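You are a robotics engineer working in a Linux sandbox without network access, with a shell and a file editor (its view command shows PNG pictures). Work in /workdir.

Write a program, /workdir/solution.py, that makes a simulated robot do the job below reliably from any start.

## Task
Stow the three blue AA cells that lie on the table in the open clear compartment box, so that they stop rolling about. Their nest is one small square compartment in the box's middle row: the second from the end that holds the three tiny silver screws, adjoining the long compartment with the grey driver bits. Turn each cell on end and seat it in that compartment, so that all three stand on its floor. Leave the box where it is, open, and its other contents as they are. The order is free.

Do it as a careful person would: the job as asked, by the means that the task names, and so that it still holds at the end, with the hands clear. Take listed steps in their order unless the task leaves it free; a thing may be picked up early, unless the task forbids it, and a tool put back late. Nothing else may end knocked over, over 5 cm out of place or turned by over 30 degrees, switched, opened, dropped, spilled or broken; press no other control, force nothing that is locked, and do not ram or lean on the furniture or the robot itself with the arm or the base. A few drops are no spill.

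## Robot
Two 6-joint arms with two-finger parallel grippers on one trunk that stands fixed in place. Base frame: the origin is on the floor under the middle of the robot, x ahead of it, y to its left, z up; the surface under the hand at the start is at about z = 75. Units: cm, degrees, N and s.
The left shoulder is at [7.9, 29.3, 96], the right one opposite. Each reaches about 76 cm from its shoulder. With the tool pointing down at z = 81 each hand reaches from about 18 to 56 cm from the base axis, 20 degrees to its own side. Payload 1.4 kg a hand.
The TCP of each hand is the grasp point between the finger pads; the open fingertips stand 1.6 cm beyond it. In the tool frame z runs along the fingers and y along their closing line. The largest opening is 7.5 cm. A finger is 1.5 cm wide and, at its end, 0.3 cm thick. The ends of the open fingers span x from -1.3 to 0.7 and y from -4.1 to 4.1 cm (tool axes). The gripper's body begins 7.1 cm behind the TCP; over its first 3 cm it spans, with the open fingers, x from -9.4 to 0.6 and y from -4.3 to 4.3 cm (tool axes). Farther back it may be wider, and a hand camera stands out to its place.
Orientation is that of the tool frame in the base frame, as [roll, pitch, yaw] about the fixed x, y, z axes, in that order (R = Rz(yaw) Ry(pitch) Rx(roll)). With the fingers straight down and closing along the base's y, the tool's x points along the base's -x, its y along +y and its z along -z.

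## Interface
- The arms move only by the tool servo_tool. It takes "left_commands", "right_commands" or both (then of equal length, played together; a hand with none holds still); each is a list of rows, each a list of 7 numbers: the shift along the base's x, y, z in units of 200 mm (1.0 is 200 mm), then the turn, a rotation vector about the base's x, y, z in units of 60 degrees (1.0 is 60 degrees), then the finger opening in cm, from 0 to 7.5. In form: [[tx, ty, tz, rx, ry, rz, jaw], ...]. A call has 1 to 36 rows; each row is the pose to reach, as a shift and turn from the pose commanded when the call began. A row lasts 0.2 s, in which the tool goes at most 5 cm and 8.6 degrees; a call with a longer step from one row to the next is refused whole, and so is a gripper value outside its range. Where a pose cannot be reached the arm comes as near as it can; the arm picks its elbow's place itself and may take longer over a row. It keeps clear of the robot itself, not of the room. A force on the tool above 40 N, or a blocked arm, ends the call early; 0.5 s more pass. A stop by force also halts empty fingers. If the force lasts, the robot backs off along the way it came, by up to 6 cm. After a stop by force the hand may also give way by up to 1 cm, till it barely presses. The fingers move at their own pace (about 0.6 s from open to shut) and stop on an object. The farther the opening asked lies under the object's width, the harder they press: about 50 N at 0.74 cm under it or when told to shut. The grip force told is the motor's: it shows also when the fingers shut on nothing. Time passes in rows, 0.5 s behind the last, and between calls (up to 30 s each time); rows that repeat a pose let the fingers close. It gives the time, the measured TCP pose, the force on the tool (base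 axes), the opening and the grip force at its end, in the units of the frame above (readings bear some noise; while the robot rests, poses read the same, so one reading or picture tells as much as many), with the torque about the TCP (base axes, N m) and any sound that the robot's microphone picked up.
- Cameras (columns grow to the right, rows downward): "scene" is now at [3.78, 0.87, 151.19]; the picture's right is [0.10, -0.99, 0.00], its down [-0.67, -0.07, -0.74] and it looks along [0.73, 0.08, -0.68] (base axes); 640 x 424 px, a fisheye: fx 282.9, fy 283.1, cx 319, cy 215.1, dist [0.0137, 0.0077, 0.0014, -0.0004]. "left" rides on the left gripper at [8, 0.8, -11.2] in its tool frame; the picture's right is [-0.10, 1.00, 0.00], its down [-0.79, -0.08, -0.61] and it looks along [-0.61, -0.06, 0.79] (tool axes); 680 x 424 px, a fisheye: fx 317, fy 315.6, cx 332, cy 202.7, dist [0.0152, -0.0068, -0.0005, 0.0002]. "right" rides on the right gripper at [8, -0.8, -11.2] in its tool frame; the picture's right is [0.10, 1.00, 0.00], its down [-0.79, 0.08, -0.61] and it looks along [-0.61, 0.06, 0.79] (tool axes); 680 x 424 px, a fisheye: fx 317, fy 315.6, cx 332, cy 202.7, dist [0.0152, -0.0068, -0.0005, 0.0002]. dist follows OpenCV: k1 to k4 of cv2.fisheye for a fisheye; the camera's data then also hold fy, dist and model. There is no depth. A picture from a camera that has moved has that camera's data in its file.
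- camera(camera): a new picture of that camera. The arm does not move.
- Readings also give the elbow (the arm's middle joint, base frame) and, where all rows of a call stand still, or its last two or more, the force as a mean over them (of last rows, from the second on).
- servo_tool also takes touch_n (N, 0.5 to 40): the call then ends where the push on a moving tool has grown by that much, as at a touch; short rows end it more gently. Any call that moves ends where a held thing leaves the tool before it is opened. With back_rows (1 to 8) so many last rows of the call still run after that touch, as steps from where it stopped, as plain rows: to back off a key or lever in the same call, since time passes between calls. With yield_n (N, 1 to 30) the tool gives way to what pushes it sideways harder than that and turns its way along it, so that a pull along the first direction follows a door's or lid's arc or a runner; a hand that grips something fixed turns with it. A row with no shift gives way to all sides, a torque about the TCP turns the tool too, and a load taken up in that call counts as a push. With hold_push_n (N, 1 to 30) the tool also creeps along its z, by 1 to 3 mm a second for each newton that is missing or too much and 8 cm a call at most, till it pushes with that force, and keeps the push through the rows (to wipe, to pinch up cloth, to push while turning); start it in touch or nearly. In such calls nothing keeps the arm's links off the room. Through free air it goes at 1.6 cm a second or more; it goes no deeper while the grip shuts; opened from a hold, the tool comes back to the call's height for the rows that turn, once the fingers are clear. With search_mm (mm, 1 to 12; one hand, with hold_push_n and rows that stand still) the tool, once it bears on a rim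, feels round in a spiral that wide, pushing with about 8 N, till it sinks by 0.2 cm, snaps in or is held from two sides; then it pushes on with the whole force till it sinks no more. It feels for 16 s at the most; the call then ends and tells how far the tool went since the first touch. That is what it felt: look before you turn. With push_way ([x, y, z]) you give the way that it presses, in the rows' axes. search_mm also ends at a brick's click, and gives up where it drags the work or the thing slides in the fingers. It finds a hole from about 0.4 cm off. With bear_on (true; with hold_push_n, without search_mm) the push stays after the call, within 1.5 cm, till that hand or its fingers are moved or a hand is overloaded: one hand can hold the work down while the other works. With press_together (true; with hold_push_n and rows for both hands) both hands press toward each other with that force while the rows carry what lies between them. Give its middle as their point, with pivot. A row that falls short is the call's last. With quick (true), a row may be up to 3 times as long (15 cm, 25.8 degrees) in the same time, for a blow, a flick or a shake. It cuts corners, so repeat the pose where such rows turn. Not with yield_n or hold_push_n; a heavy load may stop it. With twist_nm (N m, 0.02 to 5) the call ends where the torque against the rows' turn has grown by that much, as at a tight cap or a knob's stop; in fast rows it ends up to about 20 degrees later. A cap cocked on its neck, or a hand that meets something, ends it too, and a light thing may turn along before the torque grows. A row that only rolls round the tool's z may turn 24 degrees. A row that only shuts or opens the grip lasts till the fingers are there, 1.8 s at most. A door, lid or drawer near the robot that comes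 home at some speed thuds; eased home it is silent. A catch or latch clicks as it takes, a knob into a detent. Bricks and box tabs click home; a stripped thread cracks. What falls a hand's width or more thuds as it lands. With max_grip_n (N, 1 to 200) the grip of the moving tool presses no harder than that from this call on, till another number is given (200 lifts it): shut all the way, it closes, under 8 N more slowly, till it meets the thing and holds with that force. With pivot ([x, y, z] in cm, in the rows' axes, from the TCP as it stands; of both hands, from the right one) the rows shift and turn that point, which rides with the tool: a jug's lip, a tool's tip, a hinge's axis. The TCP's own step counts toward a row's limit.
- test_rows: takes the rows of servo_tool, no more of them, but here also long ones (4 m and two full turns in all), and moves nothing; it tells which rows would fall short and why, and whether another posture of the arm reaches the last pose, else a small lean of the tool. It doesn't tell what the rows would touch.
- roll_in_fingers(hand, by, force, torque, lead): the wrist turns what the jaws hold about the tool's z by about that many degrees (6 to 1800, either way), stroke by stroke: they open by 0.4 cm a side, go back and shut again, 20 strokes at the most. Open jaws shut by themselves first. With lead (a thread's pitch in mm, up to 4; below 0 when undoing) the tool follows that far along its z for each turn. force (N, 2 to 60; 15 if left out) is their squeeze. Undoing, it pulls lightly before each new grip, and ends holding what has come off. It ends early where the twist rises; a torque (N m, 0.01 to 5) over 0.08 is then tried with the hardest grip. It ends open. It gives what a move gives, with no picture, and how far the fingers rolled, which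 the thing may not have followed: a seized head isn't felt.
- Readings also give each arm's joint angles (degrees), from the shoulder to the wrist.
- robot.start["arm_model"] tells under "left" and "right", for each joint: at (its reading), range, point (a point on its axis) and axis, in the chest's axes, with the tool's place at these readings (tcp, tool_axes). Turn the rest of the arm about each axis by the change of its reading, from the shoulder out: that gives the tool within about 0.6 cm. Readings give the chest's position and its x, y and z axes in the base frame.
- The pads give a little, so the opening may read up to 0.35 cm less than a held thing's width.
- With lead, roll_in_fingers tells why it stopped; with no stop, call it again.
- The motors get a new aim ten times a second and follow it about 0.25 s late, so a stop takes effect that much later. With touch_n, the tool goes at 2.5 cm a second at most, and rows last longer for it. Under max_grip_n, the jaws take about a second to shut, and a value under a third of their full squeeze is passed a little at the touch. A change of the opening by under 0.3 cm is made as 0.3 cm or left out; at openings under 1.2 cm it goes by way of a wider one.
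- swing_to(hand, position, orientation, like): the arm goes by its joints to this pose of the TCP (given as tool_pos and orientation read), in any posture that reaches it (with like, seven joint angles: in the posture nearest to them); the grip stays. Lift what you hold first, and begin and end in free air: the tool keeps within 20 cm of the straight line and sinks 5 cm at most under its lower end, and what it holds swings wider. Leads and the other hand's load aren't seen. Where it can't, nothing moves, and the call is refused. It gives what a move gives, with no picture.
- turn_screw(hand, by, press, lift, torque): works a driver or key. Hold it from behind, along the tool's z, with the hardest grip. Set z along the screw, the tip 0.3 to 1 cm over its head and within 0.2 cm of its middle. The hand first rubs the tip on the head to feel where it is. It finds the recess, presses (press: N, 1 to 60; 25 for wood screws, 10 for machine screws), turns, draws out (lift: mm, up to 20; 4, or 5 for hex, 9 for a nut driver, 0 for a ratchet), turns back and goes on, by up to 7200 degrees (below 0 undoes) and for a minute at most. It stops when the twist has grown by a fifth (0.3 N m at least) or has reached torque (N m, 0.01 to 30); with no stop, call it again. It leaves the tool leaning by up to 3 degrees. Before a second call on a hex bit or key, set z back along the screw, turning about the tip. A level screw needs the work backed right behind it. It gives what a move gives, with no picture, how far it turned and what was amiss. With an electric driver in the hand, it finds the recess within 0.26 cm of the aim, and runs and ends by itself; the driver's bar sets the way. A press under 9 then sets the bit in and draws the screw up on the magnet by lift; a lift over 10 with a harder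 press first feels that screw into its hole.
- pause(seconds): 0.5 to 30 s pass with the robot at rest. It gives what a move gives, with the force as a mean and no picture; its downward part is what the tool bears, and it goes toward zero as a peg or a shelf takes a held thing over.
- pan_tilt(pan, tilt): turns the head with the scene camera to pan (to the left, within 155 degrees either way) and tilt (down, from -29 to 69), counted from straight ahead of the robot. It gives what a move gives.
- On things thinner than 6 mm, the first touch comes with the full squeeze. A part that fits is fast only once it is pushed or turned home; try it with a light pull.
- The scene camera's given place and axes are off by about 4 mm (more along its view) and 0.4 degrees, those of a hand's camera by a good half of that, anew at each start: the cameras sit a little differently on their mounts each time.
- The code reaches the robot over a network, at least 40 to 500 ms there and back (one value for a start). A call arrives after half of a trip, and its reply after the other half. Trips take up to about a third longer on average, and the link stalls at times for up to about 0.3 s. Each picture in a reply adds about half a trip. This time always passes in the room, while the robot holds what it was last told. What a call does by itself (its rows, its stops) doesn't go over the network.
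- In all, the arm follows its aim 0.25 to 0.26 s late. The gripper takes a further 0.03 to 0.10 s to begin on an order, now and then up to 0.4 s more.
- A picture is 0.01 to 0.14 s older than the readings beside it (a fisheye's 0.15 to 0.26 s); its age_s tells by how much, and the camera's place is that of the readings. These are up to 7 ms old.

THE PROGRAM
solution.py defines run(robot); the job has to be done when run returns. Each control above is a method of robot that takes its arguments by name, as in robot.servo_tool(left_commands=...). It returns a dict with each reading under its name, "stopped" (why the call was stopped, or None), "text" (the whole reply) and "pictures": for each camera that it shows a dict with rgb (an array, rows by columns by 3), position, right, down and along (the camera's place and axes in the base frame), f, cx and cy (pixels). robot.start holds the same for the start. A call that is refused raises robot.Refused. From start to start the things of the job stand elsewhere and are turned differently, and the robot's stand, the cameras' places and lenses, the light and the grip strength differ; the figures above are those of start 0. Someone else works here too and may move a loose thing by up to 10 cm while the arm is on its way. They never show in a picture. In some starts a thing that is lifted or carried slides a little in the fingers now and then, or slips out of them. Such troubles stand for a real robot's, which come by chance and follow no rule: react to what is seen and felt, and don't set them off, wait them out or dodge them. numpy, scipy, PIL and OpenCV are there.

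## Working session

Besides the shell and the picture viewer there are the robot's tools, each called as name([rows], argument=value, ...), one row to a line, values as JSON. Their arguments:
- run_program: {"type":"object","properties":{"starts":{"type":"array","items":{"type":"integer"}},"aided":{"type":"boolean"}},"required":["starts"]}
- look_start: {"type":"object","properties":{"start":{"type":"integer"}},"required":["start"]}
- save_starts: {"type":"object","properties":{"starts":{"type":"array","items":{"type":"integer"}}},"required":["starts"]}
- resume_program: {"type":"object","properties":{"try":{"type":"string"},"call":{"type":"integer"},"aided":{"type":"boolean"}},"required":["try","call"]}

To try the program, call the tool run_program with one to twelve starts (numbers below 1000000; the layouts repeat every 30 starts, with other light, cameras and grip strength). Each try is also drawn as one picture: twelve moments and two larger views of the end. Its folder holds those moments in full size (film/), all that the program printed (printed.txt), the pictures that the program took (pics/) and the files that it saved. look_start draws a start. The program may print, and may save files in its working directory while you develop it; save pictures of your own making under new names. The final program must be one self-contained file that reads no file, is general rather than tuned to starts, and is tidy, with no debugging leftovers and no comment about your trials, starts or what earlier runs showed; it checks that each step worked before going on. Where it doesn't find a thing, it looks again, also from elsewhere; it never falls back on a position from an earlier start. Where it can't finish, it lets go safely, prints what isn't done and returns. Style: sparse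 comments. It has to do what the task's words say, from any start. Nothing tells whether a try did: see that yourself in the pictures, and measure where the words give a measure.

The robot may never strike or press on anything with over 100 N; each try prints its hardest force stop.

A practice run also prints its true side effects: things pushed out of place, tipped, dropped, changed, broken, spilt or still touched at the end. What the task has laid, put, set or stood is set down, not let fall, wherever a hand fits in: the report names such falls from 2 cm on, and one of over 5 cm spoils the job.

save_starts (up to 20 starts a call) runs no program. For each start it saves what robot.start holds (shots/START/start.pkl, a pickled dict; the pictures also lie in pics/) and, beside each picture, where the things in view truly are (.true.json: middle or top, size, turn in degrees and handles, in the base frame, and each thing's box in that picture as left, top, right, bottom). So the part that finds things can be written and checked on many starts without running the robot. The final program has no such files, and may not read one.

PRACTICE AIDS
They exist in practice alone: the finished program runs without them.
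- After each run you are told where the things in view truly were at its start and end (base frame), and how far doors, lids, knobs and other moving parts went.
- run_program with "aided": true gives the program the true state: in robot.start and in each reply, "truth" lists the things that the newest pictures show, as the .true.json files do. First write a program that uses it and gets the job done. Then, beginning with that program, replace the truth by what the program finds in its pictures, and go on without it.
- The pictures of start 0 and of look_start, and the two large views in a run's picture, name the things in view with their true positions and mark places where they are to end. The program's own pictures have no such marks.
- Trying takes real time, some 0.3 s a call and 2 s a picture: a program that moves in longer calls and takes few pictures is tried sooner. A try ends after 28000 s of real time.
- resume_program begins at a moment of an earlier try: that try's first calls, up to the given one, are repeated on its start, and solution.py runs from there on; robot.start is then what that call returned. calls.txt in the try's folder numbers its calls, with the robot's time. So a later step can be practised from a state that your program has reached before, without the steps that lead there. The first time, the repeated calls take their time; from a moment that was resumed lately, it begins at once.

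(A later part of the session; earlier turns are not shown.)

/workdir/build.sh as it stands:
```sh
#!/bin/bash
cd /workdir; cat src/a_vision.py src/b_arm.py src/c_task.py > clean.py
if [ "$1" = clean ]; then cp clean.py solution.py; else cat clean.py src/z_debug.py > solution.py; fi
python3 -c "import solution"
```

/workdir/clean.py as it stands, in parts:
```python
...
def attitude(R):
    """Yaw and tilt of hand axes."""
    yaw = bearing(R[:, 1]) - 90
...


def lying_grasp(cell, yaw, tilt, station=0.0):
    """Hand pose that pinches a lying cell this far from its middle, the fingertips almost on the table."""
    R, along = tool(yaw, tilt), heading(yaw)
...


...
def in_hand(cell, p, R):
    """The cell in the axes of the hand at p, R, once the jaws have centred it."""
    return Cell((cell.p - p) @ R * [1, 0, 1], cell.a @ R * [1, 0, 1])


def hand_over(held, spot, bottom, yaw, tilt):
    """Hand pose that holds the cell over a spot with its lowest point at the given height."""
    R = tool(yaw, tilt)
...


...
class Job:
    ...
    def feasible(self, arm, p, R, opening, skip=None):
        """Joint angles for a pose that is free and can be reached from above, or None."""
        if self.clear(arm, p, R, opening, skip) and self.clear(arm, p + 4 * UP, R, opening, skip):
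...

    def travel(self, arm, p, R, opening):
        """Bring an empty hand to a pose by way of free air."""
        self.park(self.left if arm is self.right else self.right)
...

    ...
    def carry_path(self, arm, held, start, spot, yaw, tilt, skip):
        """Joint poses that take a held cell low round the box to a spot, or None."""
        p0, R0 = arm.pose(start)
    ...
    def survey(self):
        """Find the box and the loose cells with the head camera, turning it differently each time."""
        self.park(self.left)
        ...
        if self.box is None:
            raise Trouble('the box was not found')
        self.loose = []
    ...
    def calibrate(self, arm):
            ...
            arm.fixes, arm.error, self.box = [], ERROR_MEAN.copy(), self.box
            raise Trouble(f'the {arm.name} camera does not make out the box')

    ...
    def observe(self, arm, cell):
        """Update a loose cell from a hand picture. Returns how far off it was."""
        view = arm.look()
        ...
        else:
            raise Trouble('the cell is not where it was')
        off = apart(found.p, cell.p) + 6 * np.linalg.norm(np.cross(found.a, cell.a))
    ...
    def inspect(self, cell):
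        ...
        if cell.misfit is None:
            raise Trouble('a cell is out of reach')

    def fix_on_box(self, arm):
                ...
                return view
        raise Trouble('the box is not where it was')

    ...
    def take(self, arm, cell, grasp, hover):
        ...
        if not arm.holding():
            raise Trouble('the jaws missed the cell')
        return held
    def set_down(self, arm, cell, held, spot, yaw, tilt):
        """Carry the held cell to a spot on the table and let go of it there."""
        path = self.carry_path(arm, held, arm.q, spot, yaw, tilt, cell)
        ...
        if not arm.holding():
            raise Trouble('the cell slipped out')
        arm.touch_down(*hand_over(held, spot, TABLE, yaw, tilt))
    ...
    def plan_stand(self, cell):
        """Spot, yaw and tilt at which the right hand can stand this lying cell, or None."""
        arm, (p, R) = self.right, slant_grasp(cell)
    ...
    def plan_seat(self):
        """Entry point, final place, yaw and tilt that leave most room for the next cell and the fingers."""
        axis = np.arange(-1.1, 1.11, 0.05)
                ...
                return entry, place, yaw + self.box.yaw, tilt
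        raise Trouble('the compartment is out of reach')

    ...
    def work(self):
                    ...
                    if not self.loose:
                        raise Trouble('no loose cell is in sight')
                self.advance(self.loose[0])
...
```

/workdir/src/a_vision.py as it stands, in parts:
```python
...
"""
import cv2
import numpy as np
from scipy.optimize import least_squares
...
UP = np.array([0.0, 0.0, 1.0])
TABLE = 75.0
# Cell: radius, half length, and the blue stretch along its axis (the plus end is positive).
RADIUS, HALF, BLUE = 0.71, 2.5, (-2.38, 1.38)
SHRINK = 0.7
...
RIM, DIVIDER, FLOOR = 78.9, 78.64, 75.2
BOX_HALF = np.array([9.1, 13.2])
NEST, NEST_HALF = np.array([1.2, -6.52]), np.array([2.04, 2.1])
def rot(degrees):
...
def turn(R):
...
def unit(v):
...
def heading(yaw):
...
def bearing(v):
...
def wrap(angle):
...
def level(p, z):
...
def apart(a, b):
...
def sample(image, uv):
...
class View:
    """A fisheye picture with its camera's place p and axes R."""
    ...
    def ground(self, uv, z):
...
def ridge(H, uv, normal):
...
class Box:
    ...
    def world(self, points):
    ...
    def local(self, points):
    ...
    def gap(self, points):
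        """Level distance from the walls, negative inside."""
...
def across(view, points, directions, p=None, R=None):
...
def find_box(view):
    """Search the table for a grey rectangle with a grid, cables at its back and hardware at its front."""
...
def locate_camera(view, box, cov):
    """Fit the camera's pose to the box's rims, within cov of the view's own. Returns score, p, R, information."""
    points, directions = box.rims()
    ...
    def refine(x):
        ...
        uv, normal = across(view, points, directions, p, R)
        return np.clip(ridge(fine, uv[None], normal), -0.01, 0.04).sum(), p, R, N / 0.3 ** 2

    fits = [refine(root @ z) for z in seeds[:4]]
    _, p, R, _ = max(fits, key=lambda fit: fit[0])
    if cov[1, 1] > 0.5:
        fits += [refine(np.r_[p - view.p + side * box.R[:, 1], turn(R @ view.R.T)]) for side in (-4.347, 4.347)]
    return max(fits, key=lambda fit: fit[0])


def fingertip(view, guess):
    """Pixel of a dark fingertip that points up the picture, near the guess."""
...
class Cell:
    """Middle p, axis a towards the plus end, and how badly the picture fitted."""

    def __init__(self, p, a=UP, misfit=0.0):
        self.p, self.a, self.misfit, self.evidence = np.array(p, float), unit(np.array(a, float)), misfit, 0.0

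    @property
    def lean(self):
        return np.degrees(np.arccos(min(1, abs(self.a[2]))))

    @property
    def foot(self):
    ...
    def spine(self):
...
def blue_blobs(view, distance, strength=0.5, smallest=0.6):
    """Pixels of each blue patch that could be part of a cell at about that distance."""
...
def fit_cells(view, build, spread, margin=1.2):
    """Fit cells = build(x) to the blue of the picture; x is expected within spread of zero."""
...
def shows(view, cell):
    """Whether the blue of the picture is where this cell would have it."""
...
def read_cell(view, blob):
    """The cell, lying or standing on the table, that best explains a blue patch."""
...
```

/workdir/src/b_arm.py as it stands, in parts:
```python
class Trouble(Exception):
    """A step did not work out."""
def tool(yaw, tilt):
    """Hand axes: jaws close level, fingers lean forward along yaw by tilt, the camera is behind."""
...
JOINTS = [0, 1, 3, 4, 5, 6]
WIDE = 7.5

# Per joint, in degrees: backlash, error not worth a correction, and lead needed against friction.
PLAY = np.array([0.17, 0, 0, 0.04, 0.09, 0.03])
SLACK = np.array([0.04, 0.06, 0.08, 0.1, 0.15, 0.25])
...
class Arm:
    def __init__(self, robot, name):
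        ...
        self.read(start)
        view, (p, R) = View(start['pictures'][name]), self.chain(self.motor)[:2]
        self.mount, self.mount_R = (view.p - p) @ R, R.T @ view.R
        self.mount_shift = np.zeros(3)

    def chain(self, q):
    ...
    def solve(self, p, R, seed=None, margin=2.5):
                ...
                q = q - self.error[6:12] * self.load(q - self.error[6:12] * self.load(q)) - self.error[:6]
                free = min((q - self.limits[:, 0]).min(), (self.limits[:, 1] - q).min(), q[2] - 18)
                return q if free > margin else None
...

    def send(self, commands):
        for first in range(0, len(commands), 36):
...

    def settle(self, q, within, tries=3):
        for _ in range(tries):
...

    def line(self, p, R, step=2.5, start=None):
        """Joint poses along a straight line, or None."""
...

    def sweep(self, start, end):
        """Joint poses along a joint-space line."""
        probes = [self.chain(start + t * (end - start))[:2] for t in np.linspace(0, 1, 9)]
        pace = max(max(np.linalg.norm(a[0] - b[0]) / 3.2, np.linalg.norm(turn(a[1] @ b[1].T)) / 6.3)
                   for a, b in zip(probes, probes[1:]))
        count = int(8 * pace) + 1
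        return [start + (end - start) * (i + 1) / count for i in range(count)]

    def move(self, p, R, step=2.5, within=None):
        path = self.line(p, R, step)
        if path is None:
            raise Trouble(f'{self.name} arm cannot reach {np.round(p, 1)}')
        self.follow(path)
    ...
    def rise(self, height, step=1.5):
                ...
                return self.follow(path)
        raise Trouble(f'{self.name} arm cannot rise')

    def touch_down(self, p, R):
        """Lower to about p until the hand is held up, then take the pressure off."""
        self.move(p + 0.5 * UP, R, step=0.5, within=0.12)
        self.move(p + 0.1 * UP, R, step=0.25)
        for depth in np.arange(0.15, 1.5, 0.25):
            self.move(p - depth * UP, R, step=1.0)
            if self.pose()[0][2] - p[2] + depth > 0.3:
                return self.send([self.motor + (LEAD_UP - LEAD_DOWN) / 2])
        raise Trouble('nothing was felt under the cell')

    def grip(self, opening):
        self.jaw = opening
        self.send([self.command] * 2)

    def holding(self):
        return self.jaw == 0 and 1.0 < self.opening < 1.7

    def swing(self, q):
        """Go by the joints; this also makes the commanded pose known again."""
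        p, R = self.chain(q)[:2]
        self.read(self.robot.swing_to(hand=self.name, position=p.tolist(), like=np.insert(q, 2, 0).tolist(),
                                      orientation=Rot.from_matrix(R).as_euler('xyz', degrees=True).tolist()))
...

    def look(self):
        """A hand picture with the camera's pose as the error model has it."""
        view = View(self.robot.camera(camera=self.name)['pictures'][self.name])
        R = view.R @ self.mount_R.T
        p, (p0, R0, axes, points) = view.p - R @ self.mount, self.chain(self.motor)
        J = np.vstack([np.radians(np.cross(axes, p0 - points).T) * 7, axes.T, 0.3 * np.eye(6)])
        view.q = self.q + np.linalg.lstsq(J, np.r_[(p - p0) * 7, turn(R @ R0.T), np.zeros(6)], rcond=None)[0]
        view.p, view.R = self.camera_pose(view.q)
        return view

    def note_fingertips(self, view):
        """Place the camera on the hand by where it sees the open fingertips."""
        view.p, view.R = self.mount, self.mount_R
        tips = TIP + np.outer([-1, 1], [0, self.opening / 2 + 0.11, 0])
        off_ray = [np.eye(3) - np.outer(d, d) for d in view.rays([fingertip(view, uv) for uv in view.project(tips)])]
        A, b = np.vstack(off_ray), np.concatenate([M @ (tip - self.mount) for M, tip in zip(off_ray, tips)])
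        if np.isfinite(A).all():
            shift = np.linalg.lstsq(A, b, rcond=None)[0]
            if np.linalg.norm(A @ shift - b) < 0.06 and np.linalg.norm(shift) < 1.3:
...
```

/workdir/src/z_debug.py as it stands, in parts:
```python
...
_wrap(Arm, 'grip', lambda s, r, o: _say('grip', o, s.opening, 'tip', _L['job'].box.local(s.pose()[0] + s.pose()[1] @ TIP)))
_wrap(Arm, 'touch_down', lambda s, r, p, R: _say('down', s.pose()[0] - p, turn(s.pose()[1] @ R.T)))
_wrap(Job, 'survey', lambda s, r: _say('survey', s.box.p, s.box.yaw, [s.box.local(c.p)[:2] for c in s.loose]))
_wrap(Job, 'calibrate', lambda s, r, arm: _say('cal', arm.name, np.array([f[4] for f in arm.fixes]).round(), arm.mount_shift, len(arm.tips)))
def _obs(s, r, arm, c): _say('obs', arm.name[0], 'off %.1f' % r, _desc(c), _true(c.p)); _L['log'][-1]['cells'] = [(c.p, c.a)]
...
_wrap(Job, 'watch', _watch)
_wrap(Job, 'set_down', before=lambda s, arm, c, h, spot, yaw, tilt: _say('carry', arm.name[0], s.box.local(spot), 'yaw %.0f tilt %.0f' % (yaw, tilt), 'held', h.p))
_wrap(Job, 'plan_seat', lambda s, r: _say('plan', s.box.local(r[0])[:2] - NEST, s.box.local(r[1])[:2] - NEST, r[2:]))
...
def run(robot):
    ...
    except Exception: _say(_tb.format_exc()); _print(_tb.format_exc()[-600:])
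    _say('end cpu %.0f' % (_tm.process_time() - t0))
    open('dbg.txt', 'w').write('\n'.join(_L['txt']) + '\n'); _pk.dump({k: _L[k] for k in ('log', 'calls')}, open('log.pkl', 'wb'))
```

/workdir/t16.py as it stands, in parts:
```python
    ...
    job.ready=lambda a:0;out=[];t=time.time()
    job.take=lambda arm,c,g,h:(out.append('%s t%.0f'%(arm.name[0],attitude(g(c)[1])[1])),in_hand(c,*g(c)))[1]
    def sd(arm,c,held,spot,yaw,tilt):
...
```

```bash
cd /workdir; python3 - <<'EOF'
s=open('src/a_vision.py').read()
s=s.replace("0.71, 2.5, (-2.38, 1.38)","0.71, 2.5, (-2.48, 1.4)")
s=s.replace('''    def __init__(self, p, a=UP, misfit=0.0):
        self.p, self.a, self.misfit, self.evidence = np.array(p, float), unit(np.array(a, float)), misfit, 0.0
''','''    def __init__(self, p, a=UP, misfit=0.0):
        self.p, self.a, self.misfit = np.array(p, float), unit(np.array(a, float)), misfit
        self.evidence, self.seen_by, self.doubted = 0.0, None, False
''')
s=s.replace('''    @property
    def foot(self):
        return self.p - HALF * self.a * np.sign(self.a[2])

''','')
s=s.replace('''        return np.clip(ridge(fine, uv[None], normal), -0.01, 0.04).sum(), p, R, N / 0.3 ** 2
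''','''        response = np.clip(ridge(fine, uv[None], normal), -0.01, 0.04) / 0.04
        return response.sum(), np.count_nonzero(response), p, R, N / 0.3 ** 2
''')
s=s.replace('''    _, p, R, _ = max(fits, key=lambda fit: fit[0])
''','''    p, R = max(fits, key=lambda fit: fit[0])[2:4]
''')
s=s.replace('''    return max(fits, key=lambda fit: fit[0])


def fingertip''','''    total, count, p, R, information = max(fits, key=lambda fit: fit[0])
    return total / max(count, 250), p, R, information


def fingertip''')
s=s.replace("Returns score, p, R, information.","Returns the share that matches, p, R, information.")
s+='''

def find_top(view, spot, reach):
    """Where within reach of a spot the outline of a standing cell's top shows best, and how well."""
    colour = cv2.GaussianBlur(np.log(view.rgb + 20), (0, 0), 0.8)
    axis = np.arange(-reach, reach + 0.01, 0.04)
    places = spot + np.stack(np.meshgrid(axis, axis, 0), -1).reshape(-1, 1, 3)
    ring = np.array([heading(bearing(view.p - spot) + a) for a in range(0, 360, 10)])
    front = ring[np.r_[:8, -7:0]]
    points = np.vstack([RADIUS * ring + (HALF - 0.1) * UP, RADIUS * front + BLUE[1] * UP])
    uv, normal = across(view, places + points, np.cross(UP, np.vstack([ring, front])))
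    edge = np.abs(sample(colour, uv + 0.7 * normal) - sample(colour, uv - 0.7 * normal)).max(-1)
    score = np.minimum(edge / 0.12, 1).mean(1)
    return places[score.argmax(), 0], score.max()
'''
open('src/a_vision.py','w').write(s)

s=open('src/b_arm.py').read()
s=s.replace("(self.limits[:, 1] - q).min(), q[2] - 18)","(self.limits[:, 1] - q).min(), q[2] - ELBOW[0], ELBOW[1] - q[2])")
s=s.replace("WIDE = 7.5\n","WIDE = 7.5\n# The servo is unsteady with the elbow nearly straight.\nELBOW = (38, 152)\n")
s=s.replace("        self.mount_shift = np.zeros(3)\n","        self.mount_shift, self.trail = np.zeros(3), []\n")
old=s[s.index("    def send("):s.index("    def settle(")]
new='''    def stride(self, a, b):
        """How many rows the step between two joint poses needs."""
        (p0, R0), (p1, R1) = self.chain(a)[:2], self.chain(b)[:2]
        return max(np.linalg.norm(p1 - p0) / 4.5, np.linalg.norm(turn(R1 @ R0.T)) / 8, np.abs(b - a).max() / 8)

    def send(self, commands):
        steps = []
        for a, b in zip([self.command] + commands, commands):
            steps += list(np.linspace(a, b, int(self.stride(a, b)) + 2)[1:])
        for first in range(0, len(steps), 36):
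            batch, (p0, R0) = steps[first:first + 36], self.chain(self.command)[:2]
            poses = [self.chain(q)[:2] for q in batch]
            rows = [np.r_[(p - p0) / 20, turn(R @ R0.T) / 60, self.jaw].tolist() for p, R in poses]
            reply = self.robot.servo_tool(**{self.name + '_commands': rows})
            self.read(reply)
            self.command = batch[-1]
            if reply['stopped'] or 'out of reach' in reply['text']:
                self.command = self.motor
                raise Trouble(f"the {self.name} arm stopped: {reply['stopped'] or 'out of reach'}")

    def follow(self, path, rest=0, slack=SLACK):
        """Run through joint poses, leading each joint by its friction."""
        at, command, commands = self.q, self.command, []
        for q in path:
            step = q - at
            command = np.where(step > slack, np.maximum(q + LEAD_UP, command + 0.6 * step),
                               np.where(step < -slack, np.minimum(q - LEAD_DOWN, command + 0.6 * step), command))
            command = np.clip(command, q - LEAD_DOWN - 1, q + LEAD_UP + 1)
            at = np.where(np.abs(step) > slack, q, at)
            commands.append(command)
        self.trail += path
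        self.send(commands + commands[-1:] * rest)

'''
s=s.replace(old,new)
old=s[s.index("    def settle("):s.index("    def line(")]
new='''    def settle(self, q, within):
        for _ in range(3):
            if np.linalg.norm(self.pose()[0] - self.pose(q)[0]) < within:
                return
            self.follow([q])
        if np.linalg.norm(self.pose()[0] - self.pose(q)[0]) > within + 0.3:
            raise Trouble(f'something is in the way of the {self.name} hand')

'''
s=s.replace(old,new)
old=s[s.index("    def sweep("):s.index("    def move(")]
new='''    def sweep(self, start, end):
        """Joint poses along a joint-space line."""
        probes = np.linspace(start, end, 5)
        return list(np.linspace(start, end, int(5.5 * max(map(self.stride, probes, probes[1:]))) + 2)[1:])

'''
s=s.replace(old,new)
old=s[s.index("    def touch_down("):s.index("    def swing(")]
new='''    def touch_down(self, p, R):
        """Lower to about p until the hand is held up, then take the pressure off."""
        for height in (0.9, 0.5, *np.arange(0.2, -1.2, -0.25)):
            path = self.line(p + height * UP, R, step=0.4)
            if path is None:
                break
            self.follow(path, slack=SLACK * ([1, 1, 1, 1, 1, 1] if height > 0.4 else [3, 1, 1, 1, 3, 3]))
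            if height < 0.8 and self.pose()[0][2] - p[2] - height > 0.33:
                self.send([self.motor + (LEAD_UP - LEAD_DOWN) / 2])
                return self.pose()[0][2] - p[2]
        raise Trouble('nothing was felt under the cell')

    def grip(self, opening):
        self.jaw = opening
        self.send([self.command] * 2)
        self.trail = [self.q]

    def holding(self):
        return self.jaw == 0 and self.opening > 0.9

'''
s=s.replace(old,new)
old=s[s.index("    def look("):s.index("    def note_fingertips(")]
new='''    def look(self):
        """A hand picture, taken at rest, with the camera's pose as the error model has it."""
        p0, R0, axes, points = self.chain(self.motor)
        last = p0 + R0 @ self.mount
        for _ in range(4):
            view = View(self.robot.camera(camera=self.name)['pictures'][self.name])
            if np.linalg.norm(view.p - last) < 0.25:
                break
            last = view.p
        R = view.R @ self.mount_R.T
        J = np.vstack([np.radians(np.cross(axes, p0 - points).T) * 7, axes.T, 0.3 * np.eye(6)])
        shift = np.r_[(view.p - R @ self.mount - p0) * 7, turn(R @ R0.T), np.zeros(6)]
        self.motor = self.motor + np.linalg.lstsq(J, shift, rcond=None)[0]
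        view.q = self.q = self.motor + self.play
        view.p, view.R = self.camera_pose(view.q)
        return view

'''
s=s.replace(old,new)
s=s.replace("f'{self.name} arm cannot reach","f'the {self.name} arm cannot reach").replace("f'{self.name} arm cannot rise'","f'the {self.name} arm cannot rise'")
open('src/b_arm.py','w').write(s)
EOF
cat > src/c_task.py <<'EOF'


SLANT = 43
# Where the cells are to stand in the nest, and the hand's yaw for each.
SLOTS = (((-0.9, -0.9), 0), ((0.9, -0.9), 0), ((0.0, 0.9), 90))
# Free places on the table, in the box's frame.
LAY_SITES = [(-4, -23), (-4, -30), (3, -26)] + [(-12.9, y) for y in (4, 8, 0, 12, -4, 16, -8)]
STAND_SITES = [(0, -19.5), (-6, -20), (-6, -27), (-11, -23), (1, -28), (-8, -34)]
CALIBRATION_VIEWS = ((0, 10), (50, 0), (-50, 0), (-30, 40), (80, -25), (35, 40), (-80, -30), (0, -15))


def hand_spheres(opening, side):
    """Centres and radii that cover the hand; the first six are the fingers' ends."""
    w = opening / 2
    pairs = [(0.1, w + 0.15, 1.2, 0.4), (0.4, w + 0.4, -1.2, 0.4), (-2.6, w + 0.4, -1.2, 0.4), (0, w + 1.0, -4, 0.6),
             (-5, w + 1.0, -4, 0.6), (0, max(w + 2.3, 3.8), -7, 0.8), (-9, 3.9, -7.4, 0.5), (-4.5, max(w + 2.3, 3.8), -7.5, 0.8)]
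    return np.array([(x, s * y, z, r) for x, y, z, r in pairs for s in (1, -1)] +
                    [(8.5, 0.8 * side, -11.9, 2.5), (4, 0, -12, 2), (-4.4, 0, -14, 4), (-4.4, 0, -19, 4.5)])


def attitude(R):
    """Yaw and tilt of hand axes."""
    yaw = bearing(R[:, 1]) - 90
    return yaw, np.degrees(np.arctan2(R[:, 2] @ heading(yaw), -R[2, 2]))


def lying_grasp(cell, twist, tilt, station=0.0):
    """Hand pose that pinches a lying cell this far from its middle, the fingertips almost on the table."""
    yaw = bearing(-cell.a) + twist
    R = tool(yaw, tilt)
    return level(cell.p + station * cell.a - 0.8 * (1 - tilt / 45) * heading(yaw), TABLE + 0.15) - R @ TIP, R


def slant_grasp(cell):
    return lying_grasp(cell, 0, SLANT, 0.8)


def top_grasp(cell, yaw, tilt):
    R = tool(yaw, tilt)
    return cell.p + (HALF - 1.05) * UP - 0.35 * heading(yaw) - R @ TIP, R


def in_hand(cell, p, R):
    """The cell in the axes of the hand at p, R, once the jaws have centred it."""
    return Cell((cell.p - p) @ R * [1, 0, 1], cell.a @ R * [1, 0, 1])


def hand_over(held, spot, bottom, yaw, tilt):
    """Hand pose that holds the cell over a spot with its lowest point at the given height."""
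    R = tool(yaw, tilt)
    rise = abs((R @ held.a)[2])
    return level(spot, bottom + HALF * rise + RADIUS * np.sqrt(max(0, 1 - rise ** 2))) - R @ held.p, R


def upright_tilt(held):
    return np.degrees(np.arctan2(-held.a[0], -held.a[2]))


def refit_held(view, p, R, gripped):
    """The cell in the hand at p, R; since it was gripped it may have slid, or swung about the pads."""
    pads = gripped.p + BLUE[1] * gripped.a

    def build(x):
        a = rot([0, x[3], 0]) @ gripped.a
        return [Cell(p + R @ (pads + (x[2] - BLUE[1]) * a + [x[0], x[1], 0]), R @ a)]

    cell = fit_cells(view, build, np.array([0.02, 0.08, 0.3, 3]))[0]
    return Cell((cell.p - p) @ R * [1, 0.5, 1], cell.a @ R, cell.misfit)


class Job:
    def __init__(self, robot):
        self.robot, self.left, self.right = robot, Arm(robot, 'left'), Arm(robot, 'right')
        self.box, self.box_sure, self.parked, self.surveys = None, False, set(), 0
        self.loose, self.seated, self.setbacks = [], [], []

    # Keeping clear

    def clear(self, arm, p, R, opening, skip=None, margin=0.0):
        spheres = hand_spheres(opening, arm.side)
        at, r = spheres[:, :3] @ R.T + p, spheres[:, 3] + margin
        x, y, _ = self.box.local(at).T
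        floor = np.where(x > 12, TABLE + 3, TABLE + 0.8)
        floor[:6] = TABLE - 1
        floor[self.box.gap(at) < r + 0.35] = RIM + 0.5
        # Stay high by the robot's chest and beyond the working area.
        floor[(at[:, 0] - r < 17) | ((x > 5) & (y + r > 39))] = 91
        spines = [cell.spine() for cell in self.loose + self.seated if cell is not skip]
        return (at[:, 2] - r > floor).all() and all(
            (np.linalg.norm(at[:, None] - spine, axis=2) > r[:, None] + RADIUS + 0.4).all() for spine in spines)

    def feasible(self, arm, p, R, opening, skip=None):
        """Joint angles for a pose that is free and can be reached from above, or None."""
        if self.clear(arm, p, R, opening, skip) and self.clear(arm, p + 4 * UP, R, opening, skip):
            q = arm.solve(p, R, margin=6)
            if q is not None and arm.solve(p + 4 * UP, R, q, margin=5) is not None:
                return q
        return None

    def travel(self, arm, p, R, opening):
        """Bring an empty hand to a pose by way of free air."""
        self.park(self.left if arm is self.right else self.right)
        goal, (p0, R0) = arm.solve(p, R, margin=0), arm.pose()
        if goal is None:
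            raise Trouble(f'the {arm.name} arm cannot reach {np.round(p, 1)}')
        for height in (0, 82, 86, 90, 95):
            ends = []
            for q, at, axes in ((arm.q, p0, R0), (goal, p, R)):
                lift, inwards = max(0, height - at[2]), unit(level(arm.shoulder - at, 0))
                lines = (arm.line(at + lift * (UP + k * inwards), axes, start=q) for k in (0, 0.4, 1))
                ends.append([q] + (next(filter(None, lines), []) if lift else []))
            middle = arm.sweep(ends[0][-1], ends[1][-1])
            if all(self.clear(arm, *arm.pose(q), WIDE, margin=1.0) and arm.pose(q)[0][2] > TABLE + 4 for q in middle):
                break
        self.parked.discard(arm)
        arm.jaw = opening
        path = [arm.q] + ends[0][1:] + middle + ends[1][::-1][1:]
        arm.follow(path[1:-1] + [0.4 * path[-2] + 0.6 * goal, 0.1 * path[-2] + 0.9 * goal, goal], rest=1)

    def park(self, arm):
        if arm not in self.parked:
            p = arm.pose()[0]
            if p[2] < 88:
                arm.rise(89 - p[2], 2.5)
            q = arm.solve(np.array([27, 42 * arm.side, 97.0]), tool(0, 0))
            arm.jaw = WIDE
            arm.follow(arm.sweep(arm.q, q))
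            arm.swing(q)
            self.parked.add(arm)

    def carry_path(self, arm, held, start, spot, yaw, tilt, skip):
        """Joint poses that take a held cell low round the box to a spot, or None."""
        p0, R0 = arm.pose(start)
        source, (yaw0, tilt0) = p0 + R0 @ held.p, attitude(R0)
        twists = [wrap(y - bearing(at - arm.shoulder)) for y, at in ((yaw0, source), (yaw, spot))]
        corners = self.box.world([(-12.9, 17, 0), (-12.9, -17, 0)])
        room = min(3.3, self.box.gap(source), self.box.gap(spot)) - 0.2
        for via in ([], [0], [1], [0, 1], [1, 0]):
            route = np.array([source, *corners[via], spot])[:, :2]
            marks = np.r_[0, np.cumsum(np.linalg.norm(np.diff(route, axis=0), axis=1) + 1e-3)]

            def along(t):
                return np.array([np.interp(t * marks[-1], marks, c) for c in route.T] + [0])

            if all(self.box.gap(along(t)) > room for t in np.linspace(0, 1, 40)):
                break
        count = int(marks[-1] / 2 + (abs(twists[1] - twists[0]) + abs(tilt - tilt0)) / 6) + 2
        # The wrist can only lean back once it has arrived and turned sideways.
        arrival, tilts = (0.7, (tilt0, 20, 20, tilt)) if tilt < 0 else (1, [tilt] * 4)
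        for bottom in (TABLE + 2.0, TABLE + 4.6):
            for going, turning in (((0, 1), (0, 1)), ((0, 0.6), (0.5, 1)), ((0.5, 1), (0, 0.6))):
                q, path = start, []
                for t in np.linspace(0, 1, count):
                    at = along(np.interp(t / arrival, going, (0, 1)))
                    facing = bearing(at - arm.shoulder) + np.interp(t / arrival, turning, twists)
                    p, R = hand_over(held, at, bottom, facing, np.interp(t, (0, 0.25, 0.65, 1), tilts))
                    new = arm.solve(p, R, q, margin=1) if self.clear(arm, p, R, 1.5, skip) else None
                    if new is None:
                        break
                    q, path = new, path + (arm.sweep(q, new) if path else arm.line(p, R, 0.6, q) or [new])
                else:
                    return path
        return None

    # Looking

    def survey(self):
        """Find the box and the loose cells with the head camera, turning it differently each time."""
        self.park(self.left)
        self.park(self.right)
        pan, tilt = ((0, 60), (0, 52), (15, 56), (-15, 56))[self.surveys % 4]
        self.surveys += 1
        self.robot.pan_tilt(pan=pan, tilt=tilt)
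        self.robot.pause(seconds=0.5)
        view = View(self.robot.camera(camera='scene')['pictures']['scene'])
        box, score = find_box(view)
        if score < 0.45:
            raise Trouble('the box was not found')
        if not self.box_sure or apart(box.p, self.box.p) > 2 or abs(box.yaw - self.box.yaw) > 6:
            self.seated = [Cell(box.world(self.box.local(cell.p))) for cell in self.seated]
            self.box, self.box_sure, self.left.fixes, self.right.fixes = box, True, [], []
        standing, self.loose = [cell for cell in self.loose if cell.lean < 45], []
        for blob in blue_blobs(view, 90, 0.25, 0.4):
            patch = view.ground(blob, TABLE + RADIUS) + self.box.p - box.p
            spot = patch.mean(0)
            x, y, _ = self.box.local(spot)
            if self.box.gap(spot) > 0 and x < 26 and abs(y) < 50 and spot[0] > 18:
                self.loose.append(Cell(spot, heading(bearing(np.linalg.svd(patch - spot)[2][0])), misfit=None))
        for cell in standing:
            self.loose = [other for other in self.loose if apart(other.p, cell.p) > 2.5] + [cell]
        self.loose.sort(key=lambda cell: (sum(apart(cell.p, spot) < 4 for spot in self.setbacks), cell.lean > 45,
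                                          apart(cell.p, self.box.world([-12, -20, 0]))))

    def ready(self, arm):
        """Unless it is done, look at the box from several postures and fit the arm's errors."""
        if arm.fixes:
            return
        views = []
        for twist, tilt in CALIBRATION_VIEWS[:8 if arm is self.right else 5]:
            target = self.box.world([-2, 4 * arm.side, RIM])
            outwards = unit(level(target - arm.shoulder, 0))
            R = tool(bearing(outwards) + twist * arm.side, tilt)
            for back in range(0, 22, 3):
                p = target - back * outwards - R @ (arm.mount + 24 * np.array([-0.36, 0, 0.93]))
                if arm.solve(p, R, margin=6) is not None and self.clear(arm, p, R, WIDE, margin=2.5):
                    self.travel(arm, p, R, WIDE)
                    views.append(arm.look())
                    arm.note_fingertips(views[-1])
                    break
        for cm, degrees in ((1.0, 3), (0.3, 0.6)):
            arm.fixes = [fix for fix in (arm.sight(view, self.box, cm, degrees) for view in views) if fix[4] > 0.5]
            arm.calibrate()
        arm.fixes = [fix for fix in arm.fixes if np.linalg.norm(fix[1] - arm.camera_pose(fix[0])[0]) < 0.6]
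        if len(arm.fixes) < max(3, 0.6 * len(views)):
            arm.fixes, arm.error, self.box_sure = [], ERROR_MEAN.copy(), False
            raise Trouble(f'the {arm.name} camera does not make out the box')

    def look(self, arm, on_box=False):
        """A hand picture whose pose is set right against the box wherever that shows well."""
        view = arm.look()
        fix = arm.sight(view, self.box, 0.3, 0.5)
        if fix[4] > 0.68 and np.linalg.norm(fix[1] - view.p) < 1 and np.linalg.norm(turn(fix[2] @ view.R.T)) < 2:
            arm.fixes.append(fix)
            arm.calibrate(trust_last=True)
            view.p, view.R = arm.camera_pose(view.q)
        elif on_box:
            self.box_sure = False
            raise Trouble('the box is not where it was')
        return view

    def observe(self, arm, cell):
        """Update a loose cell from a hand picture. Returns how far off it was."""
        view = self.look(arm)
        others = [other for other in self.loose + self.seated if other is not cell]
        spots = [(view.ground(blob, TABLE + 1).mean(0), blob) for blob in blue_blobs(view, np.linalg.norm(view.p - cell.p))]
        for spot, blob in sorted(spots, key=lambda s: apart(s[0], cell.p)):
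            if apart(spot, cell.p) > 14 or any(apart(spot, other.p) < min(3, apart(spot, cell.p)) for other in others):
                continue
            found = read_cell(view, blob)
            if found.misfit < 0.35 and self.box.gap(found.p) > 0:
                break
        else:
            self.loose.remove(cell)
            raise Trouble('the cell is not where it was')
        off = apart(found.p, cell.p) + 6 * np.linalg.norm(np.cross(found.a, cell.a))
        if cell.misfit is not None and off < 3.5 and found.lean > 45:
            evidence = found.evidence + np.sign(found.a @ cell.a) * cell.evidence
            if evidence < 0:
                found.p, found.a = found.p + sum(BLUE) * found.a, -found.a
            found.evidence = abs(evidence)
        off += 10 * (found.a @ cell.a < 0)
        cell.p, cell.a, cell.misfit, cell.evidence, cell.seen_by = found.p, found.a, found.misfit, found.evidence, arm
        cell.doubted = cell.doubted and off < 0.7
        return off

    def viewpoint(self, arm, cell, twist):
        """A hand pose that shows the cell from obliquely above, or None."""
        yaw = bearing(cell.p - arm.shoulder) + twist
        for tilt in (10, 5, 20, 30, 40):
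            R = tool(yaw, tilt)
            p = cell.p - R @ arm.mount - 22 * tool(yaw, max(30, tilt + 12))[:, 2]
            if arm.solve(p, R, margin=4) is not None and self.clear(arm, p, R, WIDE, margin=0.5):
                return p, R
        return None

    def inspect(self, cell, arm=None):
        """Look at a cell, if need be from several sides, until its plus end is clear."""
        if arm is None:
            arm = self.right if apart(cell.p, self.right.shoulder) < 52 or self.box.local(cell.p)[1] < 0 else self.left
        self.ready(arm)
        for twist in (0, 45, -45):
            pose, expected = self.viewpoint(arm, cell, twist), cell.p
            if pose:
                self.travel(arm, *pose, WIDE)
                self.observe(arm, cell)
                if apart(expected, cell.p) < 4 and (cell.lean < 45 or cell.evidence > 0.9):
                    return
        if cell.seen_by is not arm:
            raise Trouble('a cell is out of reach')

    # Handling

    def take(self, arm, cell, grasp, opening=3.6):
        """Grip a cell in the pose that grasp gives. Returns it in the hand's axes, or None if it has moved."""
        hover = (2.8 if cell.lean < 45 else 3.5) * UP
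        for _ in range(3):
            p, R = grasp(cell)
            if np.linalg.norm(arm.pose()[0] - p - hover) > 4 or np.linalg.norm(turn(arm.pose()[1] @ R.T)) > 30:
                self.travel(arm, p + hover, R, opening)
            else:
                arm.jaw = opening
                arm.move(p + hover, R, step=1.0)
            if attitude(R)[1] > 32:
                # So low a view can only confirm; a doubt is settled by a look from above.
                cell.doubted = not (shows(self.look(arm), cell) or cell.doubted)
                off = 10 * cell.doubted
            else:
                off = self.observe(arm, cell)
            if off > 3.5:
                return None
            if off < 1.0:
                break
        p, R = grasp(cell)
        arm.move(p + 0.6 * hover, R, step=0.6, within=0.25)
        arm.move(p, R, step=0.5, within=0.15)
        held = in_hand(cell, *arm.pose())
        arm.grip(0)
        if not 1.0 < arm.opening < 1.7:
            arm.grip(opening)
            raise Trouble('the jaws missed the cell')
        return held

    def set_down(self, arm, cell, held, spot, yaw, tilt):
        """Carry the held cell to a spot on the table and let go of it there."""
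        path = self.carry_path(arm, held, arm.q, spot, yaw, tilt, cell)
        if path is None:
            raise Trouble('there is no way to carry the cell')
        arm.follow(path)
        if not arm.holding():
            raise Trouble('the cell slipped out')
        arm.touch_down(*hand_over(held, spot, TABLE, yaw, tilt))
        p, R = arm.pose()
        arm.grip(4.5)
        cell.a = UP if tilt < 0 else heading(bearing(R @ held.a))
        cell.p, cell.seen_by = level(p + R @ held.p, TABLE + (HALF if tilt < 0 else RADIUS)), None
        arm.rise(4.5)

    def free_spots(self, sites, cell):
        spots = [self.box.world([x, y, TABLE + RADIUS]) for x, y in sites]
        return [s for s in spots if all(other is cell or apart(other.p, s) > 7 for other in self.loose)]

    def plan_stand(self, cell):
        """Spot, yaw and tilt at which the right hand can stand this lying cell, or None."""
        arm, (p, R) = self.right, slant_grasp(cell)
        q, held = self.feasible(arm, p, R, 3.6, cell), in_hand(cell, p, R)
        for spot in self.free_spots(STAND_SITES, cell) if q is not None else []:
            for yaw in (-90, -105, -75, 90, 105):
                goal = spot, yaw, upright_tilt(held)
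                if (self.feasible(arm, *hand_over(held, spot, TABLE, *goal[1:]), 4.5, cell) is not None
                        and self.carry_path(arm, held, q, *goal, cell)):
                    return goal
        return None

    def plan_relay(self, cell):
        """Arm, grasp, opening and goal that lay the cell where the right hand can stand it, or None."""
        targets = [(spot, yaw) for spot in self.free_spots(LAY_SITES, cell) for yaw in (45, 60, 30, 75, 15, 90, 0, 105, -30, -60)
                   if self.feasible(self.right, *slant_grasp(Cell(spot, -heading(yaw))), 5.0, cell) is not None]
        for opening, tilt, arm, twist in product((3.6, 2.6), (0, 10, 20, 30, 40), (self.right, self.left), (0, 180)):
            grasp = partial(lying_grasp, twist=twist, tilt=tilt)
            q, held = self.feasible(arm, *grasp(cell), opening, cell), in_hand(cell, *grasp(cell))
            for spot, yaw in targets if q is not None else []:
                goal = spot, yaw + twist, tilt
                if (self.feasible(arm, *hand_over(held, spot, TABLE, *goal[1:]), 4.5, cell) is not None
                        and self.carry_path(arm, held, q, *goal, cell)):
                    return arm, grasp, opening, goal
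        return None

    def plan_seat(self):
        """Entry point, final place, yaw and tilt that leave most room for the next cell and the fingers."""
        axis = np.arange(-1.1, 1.11, 0.05)
        grid = np.stack(np.meshgrid(axis, axis), -1).reshape(-1, 2)
        others = [self.box.local(cell.p)[:2] - NEST for cell in self.seated]
        room = np.min([(NEST_HALF - np.abs(grid)).min(1) - RADIUS] +
                      [np.linalg.norm(grid - other, axis=1) - 2 * RADIUS for other in others], axis=0)
        slot, wish = SLOTS[len(others)]
        options = []
        for yaw in range(-90, 121, 10):
            fingers = np.full(len(grid), 9.0)
            for other in others:
                ahead, aside = (other - grid) @ heading(yaw)[:2], np.abs((other - grid) @ heading(yaw + 90)[:2])
                fingers = np.minimum(fingers, np.hypot(np.maximum(np.abs(ahead - 0.5) - 1.15, 0),
                                                       np.maximum(np.abs(aside - 1.05) - 0.4, 0)) - RADIUS)
            value = 10 * np.minimum(np.minimum(room, fingers), 0.38) - np.linalg.norm(grid - slot, axis=1)
            options += [(value.max() - abs(yaw - wish) / 100 - (tilt - 20) / 40, value.argmax(), yaw, tilt) for tilt in (20, 28)]
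        for _, best, yaw, tilt in sorted(options, reverse=True):
            entry = (np.minimum(room, 0.65) - 0.1 * np.linalg.norm(grid - grid[best], axis=1)).argmax()
            entry, place = (self.box.world([*(NEST + grid[i]), FLOOR + HALF]) for i in (entry, best))
            p, R = top_grasp(Cell(place), yaw + self.box.yaw, tilt)
            if all(self.right.solve(p + z * UP, R, margin=5) is not None for z in (0, 6)):
                return entry, place, yaw + self.box.yaw, tilt
        raise Trouble('the compartment is out of reach')

    def seat(self, cell):
        arm = self.right
        self.ready(arm)
        entry, place, yaw, tilt = self.plan_seat()
        held = gripped = self.take(arm, cell, partial(top_grasp, yaw=yaw, tilt=tilt))
        if held is None:
            return
        over = FLOOR + 2 * HALF + 0.7 if self.seated else RIM + 0.8

        def pose(spot, bottom):
            return hand_over(held, spot, bottom, yaw, upright_tilt(held))

        def checked():
            view = self.look(arm, on_box=True)
            found = refit_held(view, *arm.pose(), gripped)
            if not arm.holding() or found.misfit > 0.5:
                raise Trouble('the cell has slipped')
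            return found

        arm.move(*pose(cell.p, TABLE + 2), step=0.6)
        arm.move(*pose(self.box.world([NEST[0], -BOX_HALF[1] - 3, 0]), RIM + 0.8), step=1.0)
        held = checked()
        arm.move(*pose(entry - 4 * self.box.R[:, 1], over), step=1.2)
        for _ in range(3):
            arm.move(*pose(entry, over), step=1.0, within=0.15)
            held = checked()
            if apart(arm.pose()[0], pose(entry, over)[0]) < 0.2:
                break
        arm.move(*pose(entry, RIM - 2), step=0.5, within=0.15)
        self.look(arm, on_box=True)
        arm.move(*pose(place, FLOOR + 1.5), step=0.3, within=0.1)
        self.look(arm, on_box=True)
        if arm.touch_down(*pose(place, FLOOR)) > 0.8:
            raise Trouble('the cell does not reach the floor')
        p, R = arm.pose()
        arm.grip(1.9)
        self.loose.remove(cell)
        self.seated.append(Cell(level(p + R @ held.p, FLOOR + HALF)))
        arm.rise(2.2, 0.4)
        arm.jaw = WIDE
        arm.rise(3)
        self.verify(self.look(arm, on_box=True))

    def verify(self, view):
        for cell in self.seated:
            cell.p, cell.misfit = find_top(view, cell.p, 0.5)

    def advance(self, cell):
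        """Bring a cell one step nearer to its nest."""
        if cell.lean < 45:
            return self.seat(cell)
        self.inspect(cell)
        goal = cell.lean > 45 and self.plan_stand(cell)
        if goal and cell.seen_by is not self.right:
            self.inspect(cell, self.right)
            goal = cell.lean > 45 and self.plan_stand(cell)
        if cell.lean > 45:
            plan = (self.right, slant_grasp, 3.6, goal) if goal else self.plan_relay(cell)
            if plan is None:
                raise Trouble('no hand can take the cell')
            arm, grasp, opening, goal = plan
            self.ready(arm)
            held = self.take(arm, cell, grasp, opening)
            if held:
                self.set_down(arm, cell, held, *goal)

    def put_back(self, arm):
        """Take a held cell back along the way it came."""
        trail = arm.trail[:np.argmin([np.abs(q - arm.q).max() for q in arm.trail]) + 1]
        p, R = arm.pose(trail[0])
        arm.follow([q for q in trail[::-1] if np.linalg.norm(arm.pose(q)[0] - p) > 1.2] or [arm.q])
        arm.touch_down(p, R)

    def let_go(self):
        for arm in (self.left, self.right):
            steps = [self.put_back] if arm.holding() else []
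            steps += [lambda arm: arm.grip(max(arm.jaw, arm.opening + 1)), lambda arm: arm.rise(2.5, 0.5)] if arm.jaw == 0 else []
            for step in steps + [self.park]:
                with suppress(Trouble, self.robot.Refused):
                    step(arm)

    def work(self):
        while len(self.seated) < 3 and len(self.setbacks) < 4:
            cell = None
            try:
                self.survey()
                if not self.loose:
                    raise Trouble('no loose cell is in sight')
                cell = self.loose[0]
                for _ in range(8):
                    self.advance(cell)
                    if cell not in self.loose:
                        break
                else:
                    raise Trouble('the cell does not get to its nest')
            except (Trouble, self.robot.Refused) as trouble:
                print('Setback:', trouble)
                self.setbacks.append(cell.p if cell else np.zeros(3))
                self.let_go()


def run(robot):
    job = Job(robot)
    job.work()
    job.let_go()
EOF
python3 - <<'EOF'
s=open('/workdir/src/a_vision.py').read()
s=s.replace("import cv2\n","from contextlib import suppress\nfrom functools import partial\nfrom itertools import product\n\nimport cv2\n",1)
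open('/workdir/src/a_vision.py','w').write(s)
s=open('/workdir/src/z_debug.py').read()
a=s.index("_wrap(Job, 'calibrate'");b=s.index("_wrap(Job, 'set_down'")
s=s[:a]+'''_wrap(Job, 'ready', lambda s, r, arm: _L.pop('cal') and _say('cal', arm.name, np.array([f[4] for f in arm.fixes]), arm.mount_shift, len(arm.tips)), lambda s, arm: _L.update(cal=not arm.fixes))
def _obs(s, r, arm, c): _say('obs', arm.name[0], 'off %.1f' % r, _desc(c), _true(c.p)); _L['log'][-1]['cells'] = [(c.p, c.a)]
_wrap(Job, 'observe', _obs)
_wrap(Arm, 'sight', lambda s, r, *a: _L.update(sight=r))
def _fix(s, r, arm):
    _say('  fix %.2f' % _L['sight'][4], r.p - _L['log'][-1]['p'], turn(r.R @ _L['log'][-1]['R'].T)); _mark(arm, r)
_wrap(Job, 'look', _fix)
_refit = refit_held
def refit_held(view, p, R, g):
    r = _refit(view, p, R, g); c = Cell(p + R @ r.p, R @ r.a, r.misfit)
    _say('held', r.p, 'd', r.p - g.p, 'tilt %.1f' % upright_tilt(r), _desc(c), _true(c.p)); _L['log'][-1]['cells'] = [(c.p, c.a)]
    return r
def _ver(s, r, *a):
    for c, o in zip(s.seated, _L['old']): _say('seated', s.box.local(c.p)[:2] - NEST, 'moved', (c.p - o)[:2], 'score %.2f' % c.misfit, _true(c.p))
    _L['log'][-1]['cells'] = [(c.p, c.a) for c in s.seated]; _L['log'][-1]['verify'] = _L['old']
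_wrap(Job, 'verify', _ver, lambda s, *a: _L.update(old=[c.p for c in s.seated]))
'''+s[b:]
s=s.replace("_say('down', s.pose()[0] - p, turn(s.pose()[1] @ R.T))","_say('down', s.pose()[0] - p)")
s=s.replace("    _say('end cpu","    _print('seated', len(_L['job'].seated)); _say('end cpu")
open('/workdir/src/z_debug.py','w').write(s)
s=open('/workdir/t16.py').read()
s=s.replace("job.take=lambda arm,c,g,h:","job.inspect=lambda c,a=None:setattr(c,'seen_by',job.right)\n    job.take=lambda arm,c,g,h:").replace("'%s t%.0f'%(arm.name[0],attitude(g(c)[1])[1])","'%s t%.0f%s'%(arm.name[0],attitude(g(c)[1])[1],'' if h>3 else 'n')")
open('/workdir/t16.py','w').write(s)
EOF
./build.sh; python3 t16.py | cut -c1-200
```

```text
0 1s r t43 >[  0 -20]-90 seat 0/20 | l t0 >[-13  12]75 r t43 >[  0 -20]-90 seat 0/20 | l t0 >[-13  12]75 r t43 >[  0 -20]-90 seat 90/20 |
1 1s r t0 >[ -4 -23]45 r t43 >[  0 -20]-90 seat 0/20 | r t0 >[ -4 -23]240 r t43 >[  0 -20]-90 seat 0/20 | l t0 >[-13   4]240 r t43 >[  0 -20]-90 seat 90/20 |
2 1s r t10 >[ -4 -23]45 r t43 >[  0 -20]-90 seat 0/20 | l t0 >[-13   4]15 r t43 >[  0 -20]-90 seat 0/20 | l t10 >[-13   4]15 r t43 >[  0 -20]-90 seat 90/20 |
3 1s r t43 >[  0 -20]-90 seat 0/20 | r t0 >[ -4 -23]45 r t43 >[  0 -20]-90 seat 0/20 | l t30 >[-13   4]225 r t43 >[  0 -20]-90 seat 90/20 |
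4 1s r t0 >[ -4 -23]240 r t43 >[  0 -20]-90 seat 0/20 | r t0 >[ -4 -23]45 r t43 >[  0 -20]-90 seat 0/20 | l t20 >[-13   4]-30 r t43 >[  0 -20]-90 seat 90/20 |
5 1s r t43 >[  0 -20]-90 seat 0/20 | l t40 >[-13  12]255 r t43 >[  0 -20]-90 seat 0/20 | l t0 >[-13   4]225 r t43 >[  0 -20]-90 seat 90/20 |
6 1s r t43 >[  0 -20]-90 seat 0/20 | r t43 >[  0 -20]-90 seat 0/20 | l t10 >[-13   4]225 r t43 >[  0 -20]-90 seat 90/20 |
7 1s r t0 >[ -4 -23]255 r t43 >[  0 -20]-90 seat 0/20 | l t0 >[-13  12]75 r t43 >[  0 -20]-90 seat 0/20 | l t0 >[-13   4]225 r t43 >[  0 -20]-90 seat 90/20 |
8 1s r t0 >[ -4 -23]255 r t43 >[  0 -20]-90 seat 0/20 | l t0 >[-13   4]255 r t43 >[  0 -20]-90 seat 0/20 | l t0 >[-13  16]60 r t43 >[ -6 -27]90 seat 90/20 |
9 1s r t20 >[ -4 -23]255 r t43 >[  0 -20]-90 seat 0/20 | l t0 >[-13   4]15 r t43 >[  0 -20]-90 seat 0/20 | l t0 >[-13   4]15 r t43 >[  0 -20]-90 seat 90/20 |
10 1s r t0 >[ -4 -23]60 r t43 >[  0 -20]-90 seat 0/20 | l t0 >[-13   4]240 r t43 >[ -6 -27]90 seat 0/20 | l t0 >[-13  12]75 r t43 >[  0 -20]-90 seat 90/20 |
11 1s r t0 >[ -4 -23]45 r t43 >[  0 -20]-90 seat 0/20 | l t0n >[-13   4]15 r t43 >[  0 -20]-90 seat 0/20 | l t20 >[-13   4]45 r t43 >[  0 -20]-90 seat 90/20 |
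12 1s r t30 >[ -4 -23]270 r t43 >[  0 -20]-90 seat 0/20 | l t0 >[-13   4]225 r t43 >[  0 -20]-90 seat 0/20 | l t20 >[-13   4]225 r t43 >[  0 -20]-90 seat 90/20 |
13 1s r t0 >[ -4 -23]255 r t43 >[  0 -20]-90 seat 0/20 | l t0 >[-13  12]75 r t43 >[  0 -20]-90 seat 0/20 | l t0 >[-13  12]75 r t43 >[  0 -20]-90 seat 90/20 |
14 1s r t0 >[ -4 -23]240 r t43 >[  0 -20]-90 seat 0/20 | r t43 >[  0 -20]-90 seat 0/20 | l t0 >[-13  16]45 r t43 >[  0 -20]-90 seat 90/20 |
15 1s FAIL no hand can take the cell | r t0 >[ -4 -23]45 r t43 >[  0 -20]-90 seat 0/20 | l t10 >[-13   4]225 r t43 >[  0 -20]-90 seat 0/20 |
16 1s r t43 >[  0 -20]-90 seat 0/20 | l t0 >[-13  16]45 r t43 >[  0 -20]-90 seat 0/20 | l t0 >[-13  16]45 r t43 >[  0 -20]-90 seat 90/20 |
17 1s r t0 >[ -4 -23]60 r t43 >[  0 -20]-90 seat 0/20 | l t0 >[-13   4]255 r t43 >[  0 -20]-90 seat 0/20 | l t30 >[-13   4]255 r t43 >[  0 -20]-90 seat 90/20 |
18 1s r t0 >[ -4 -23]240 r t43 >[  0 -20]-90 seat 0/20 | l t0 >[-13   4]15 r t43 >[  0 -20]-90 seat 0/20 | l t0 >[-13   4]15 r t43 >[  0 -20]-90 seat 90/20 |
19 1s r t0 >[ -4 -23]45 r t43 >[  0 -20]-90 seat 0/20 | l t0 >[-13  12]75 r t43 >[  0 -20]-90 seat 0/20 | l t0 >[-13  12]75 r t43 >[  0 -20]-90 seat 90/20 |
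20 1s r t0 >[ -4 -23]240 r t43 >[  0 -20]-90 seat 0/20 | l t0 >[-13   4]240 r t43 >[  0 -20]-90 seat 0/20 | l t0 >[-13   4]240 r t43 >[  0 -20]-90 seat 90/20 |
21 1s r t0 >[ -4 -23]45 r t43 >[  0 -20]-90 seat 0/20 | l t0 >[-13   4]240 r t43 >[  0 -20]-90 seat 0/20 | l t0 >[-13  16]45 r t43 >[  0 -20]-90 seat 90/20 |
22 1s r t0 >[ -4 -23]255 r t43 >[  0 -20]-90 seat 0/20 | l t0 >[-13  16]60 r t43 >[ -6 -27]90 seat 0/20 | l t0 >[-13   4]255 r t43 >[  0 -20]-90 seat 90/20 |
23 1s r t0 >[ -4 -23]255 r t43 >[  0 -20]-90 seat 0/20 | l t0 >[-13  16]60 r t43 >[ -6 -27]90 seat 0/20 | l t0 >[-13   4]255 r t43 >[  0 -20]-90 seat 90/20 |
24 2s r t0 >[ -4 -23]45 r t43 >[  0 -20]-90 seat 0/20 | l t0 >[-13  16]60 r t43 >[ -6 -27]90 seat 0/20 | l t0 >[-13   8]255 r t43 >[ -6 -27]90 seat 90/20 |
25 1s r t0 >[ -4 -23]45 r t43 >[  0 -20]-90 seat 0/20 | l t0 >[-13   4]225 r t43 >[  0 -20]-90 seat 0/20 | l t30 >[-13   4]225 r t43 >[  0 -20]-90 seat 90/20 |
26 1s r t43 >[  0 -20]-90 seat 0/20 | l t0 >[-13   4]225 r t43 >[  0 -20]-90 seat 0/20 | l t0 >[-13  12]75 r t43 >[  0 -20]-90 seat 90/20 |
27 1s r t43 >[  0 -20]-90 seat 0/20 | l t30n >[-13   4]45 r t43 >[  0 -20]-90 seat 0/20 | l t0 >[-13   4]225 r t43 >[  0 -20]-90 seat 90/20 |
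28 1s r t0 >[ -4 -23]45 r t43 >[  0 -20]-90 seat 0/20 | l t0 >[-13   4]15 r t43 >[  0 -20]-90 seat 0/20 | l t20 >[-13   4]225 r t43 >[  0 -20]-90 seat 90/20 |
29 1s r t43 >[  0 -20]-90 seat 0/20 | r t43 >[  0 -20]-90 seat 0/20 | l t10 >[-13   4]225 r t43 >[  0 -20]-90 seat 90/20 |
```

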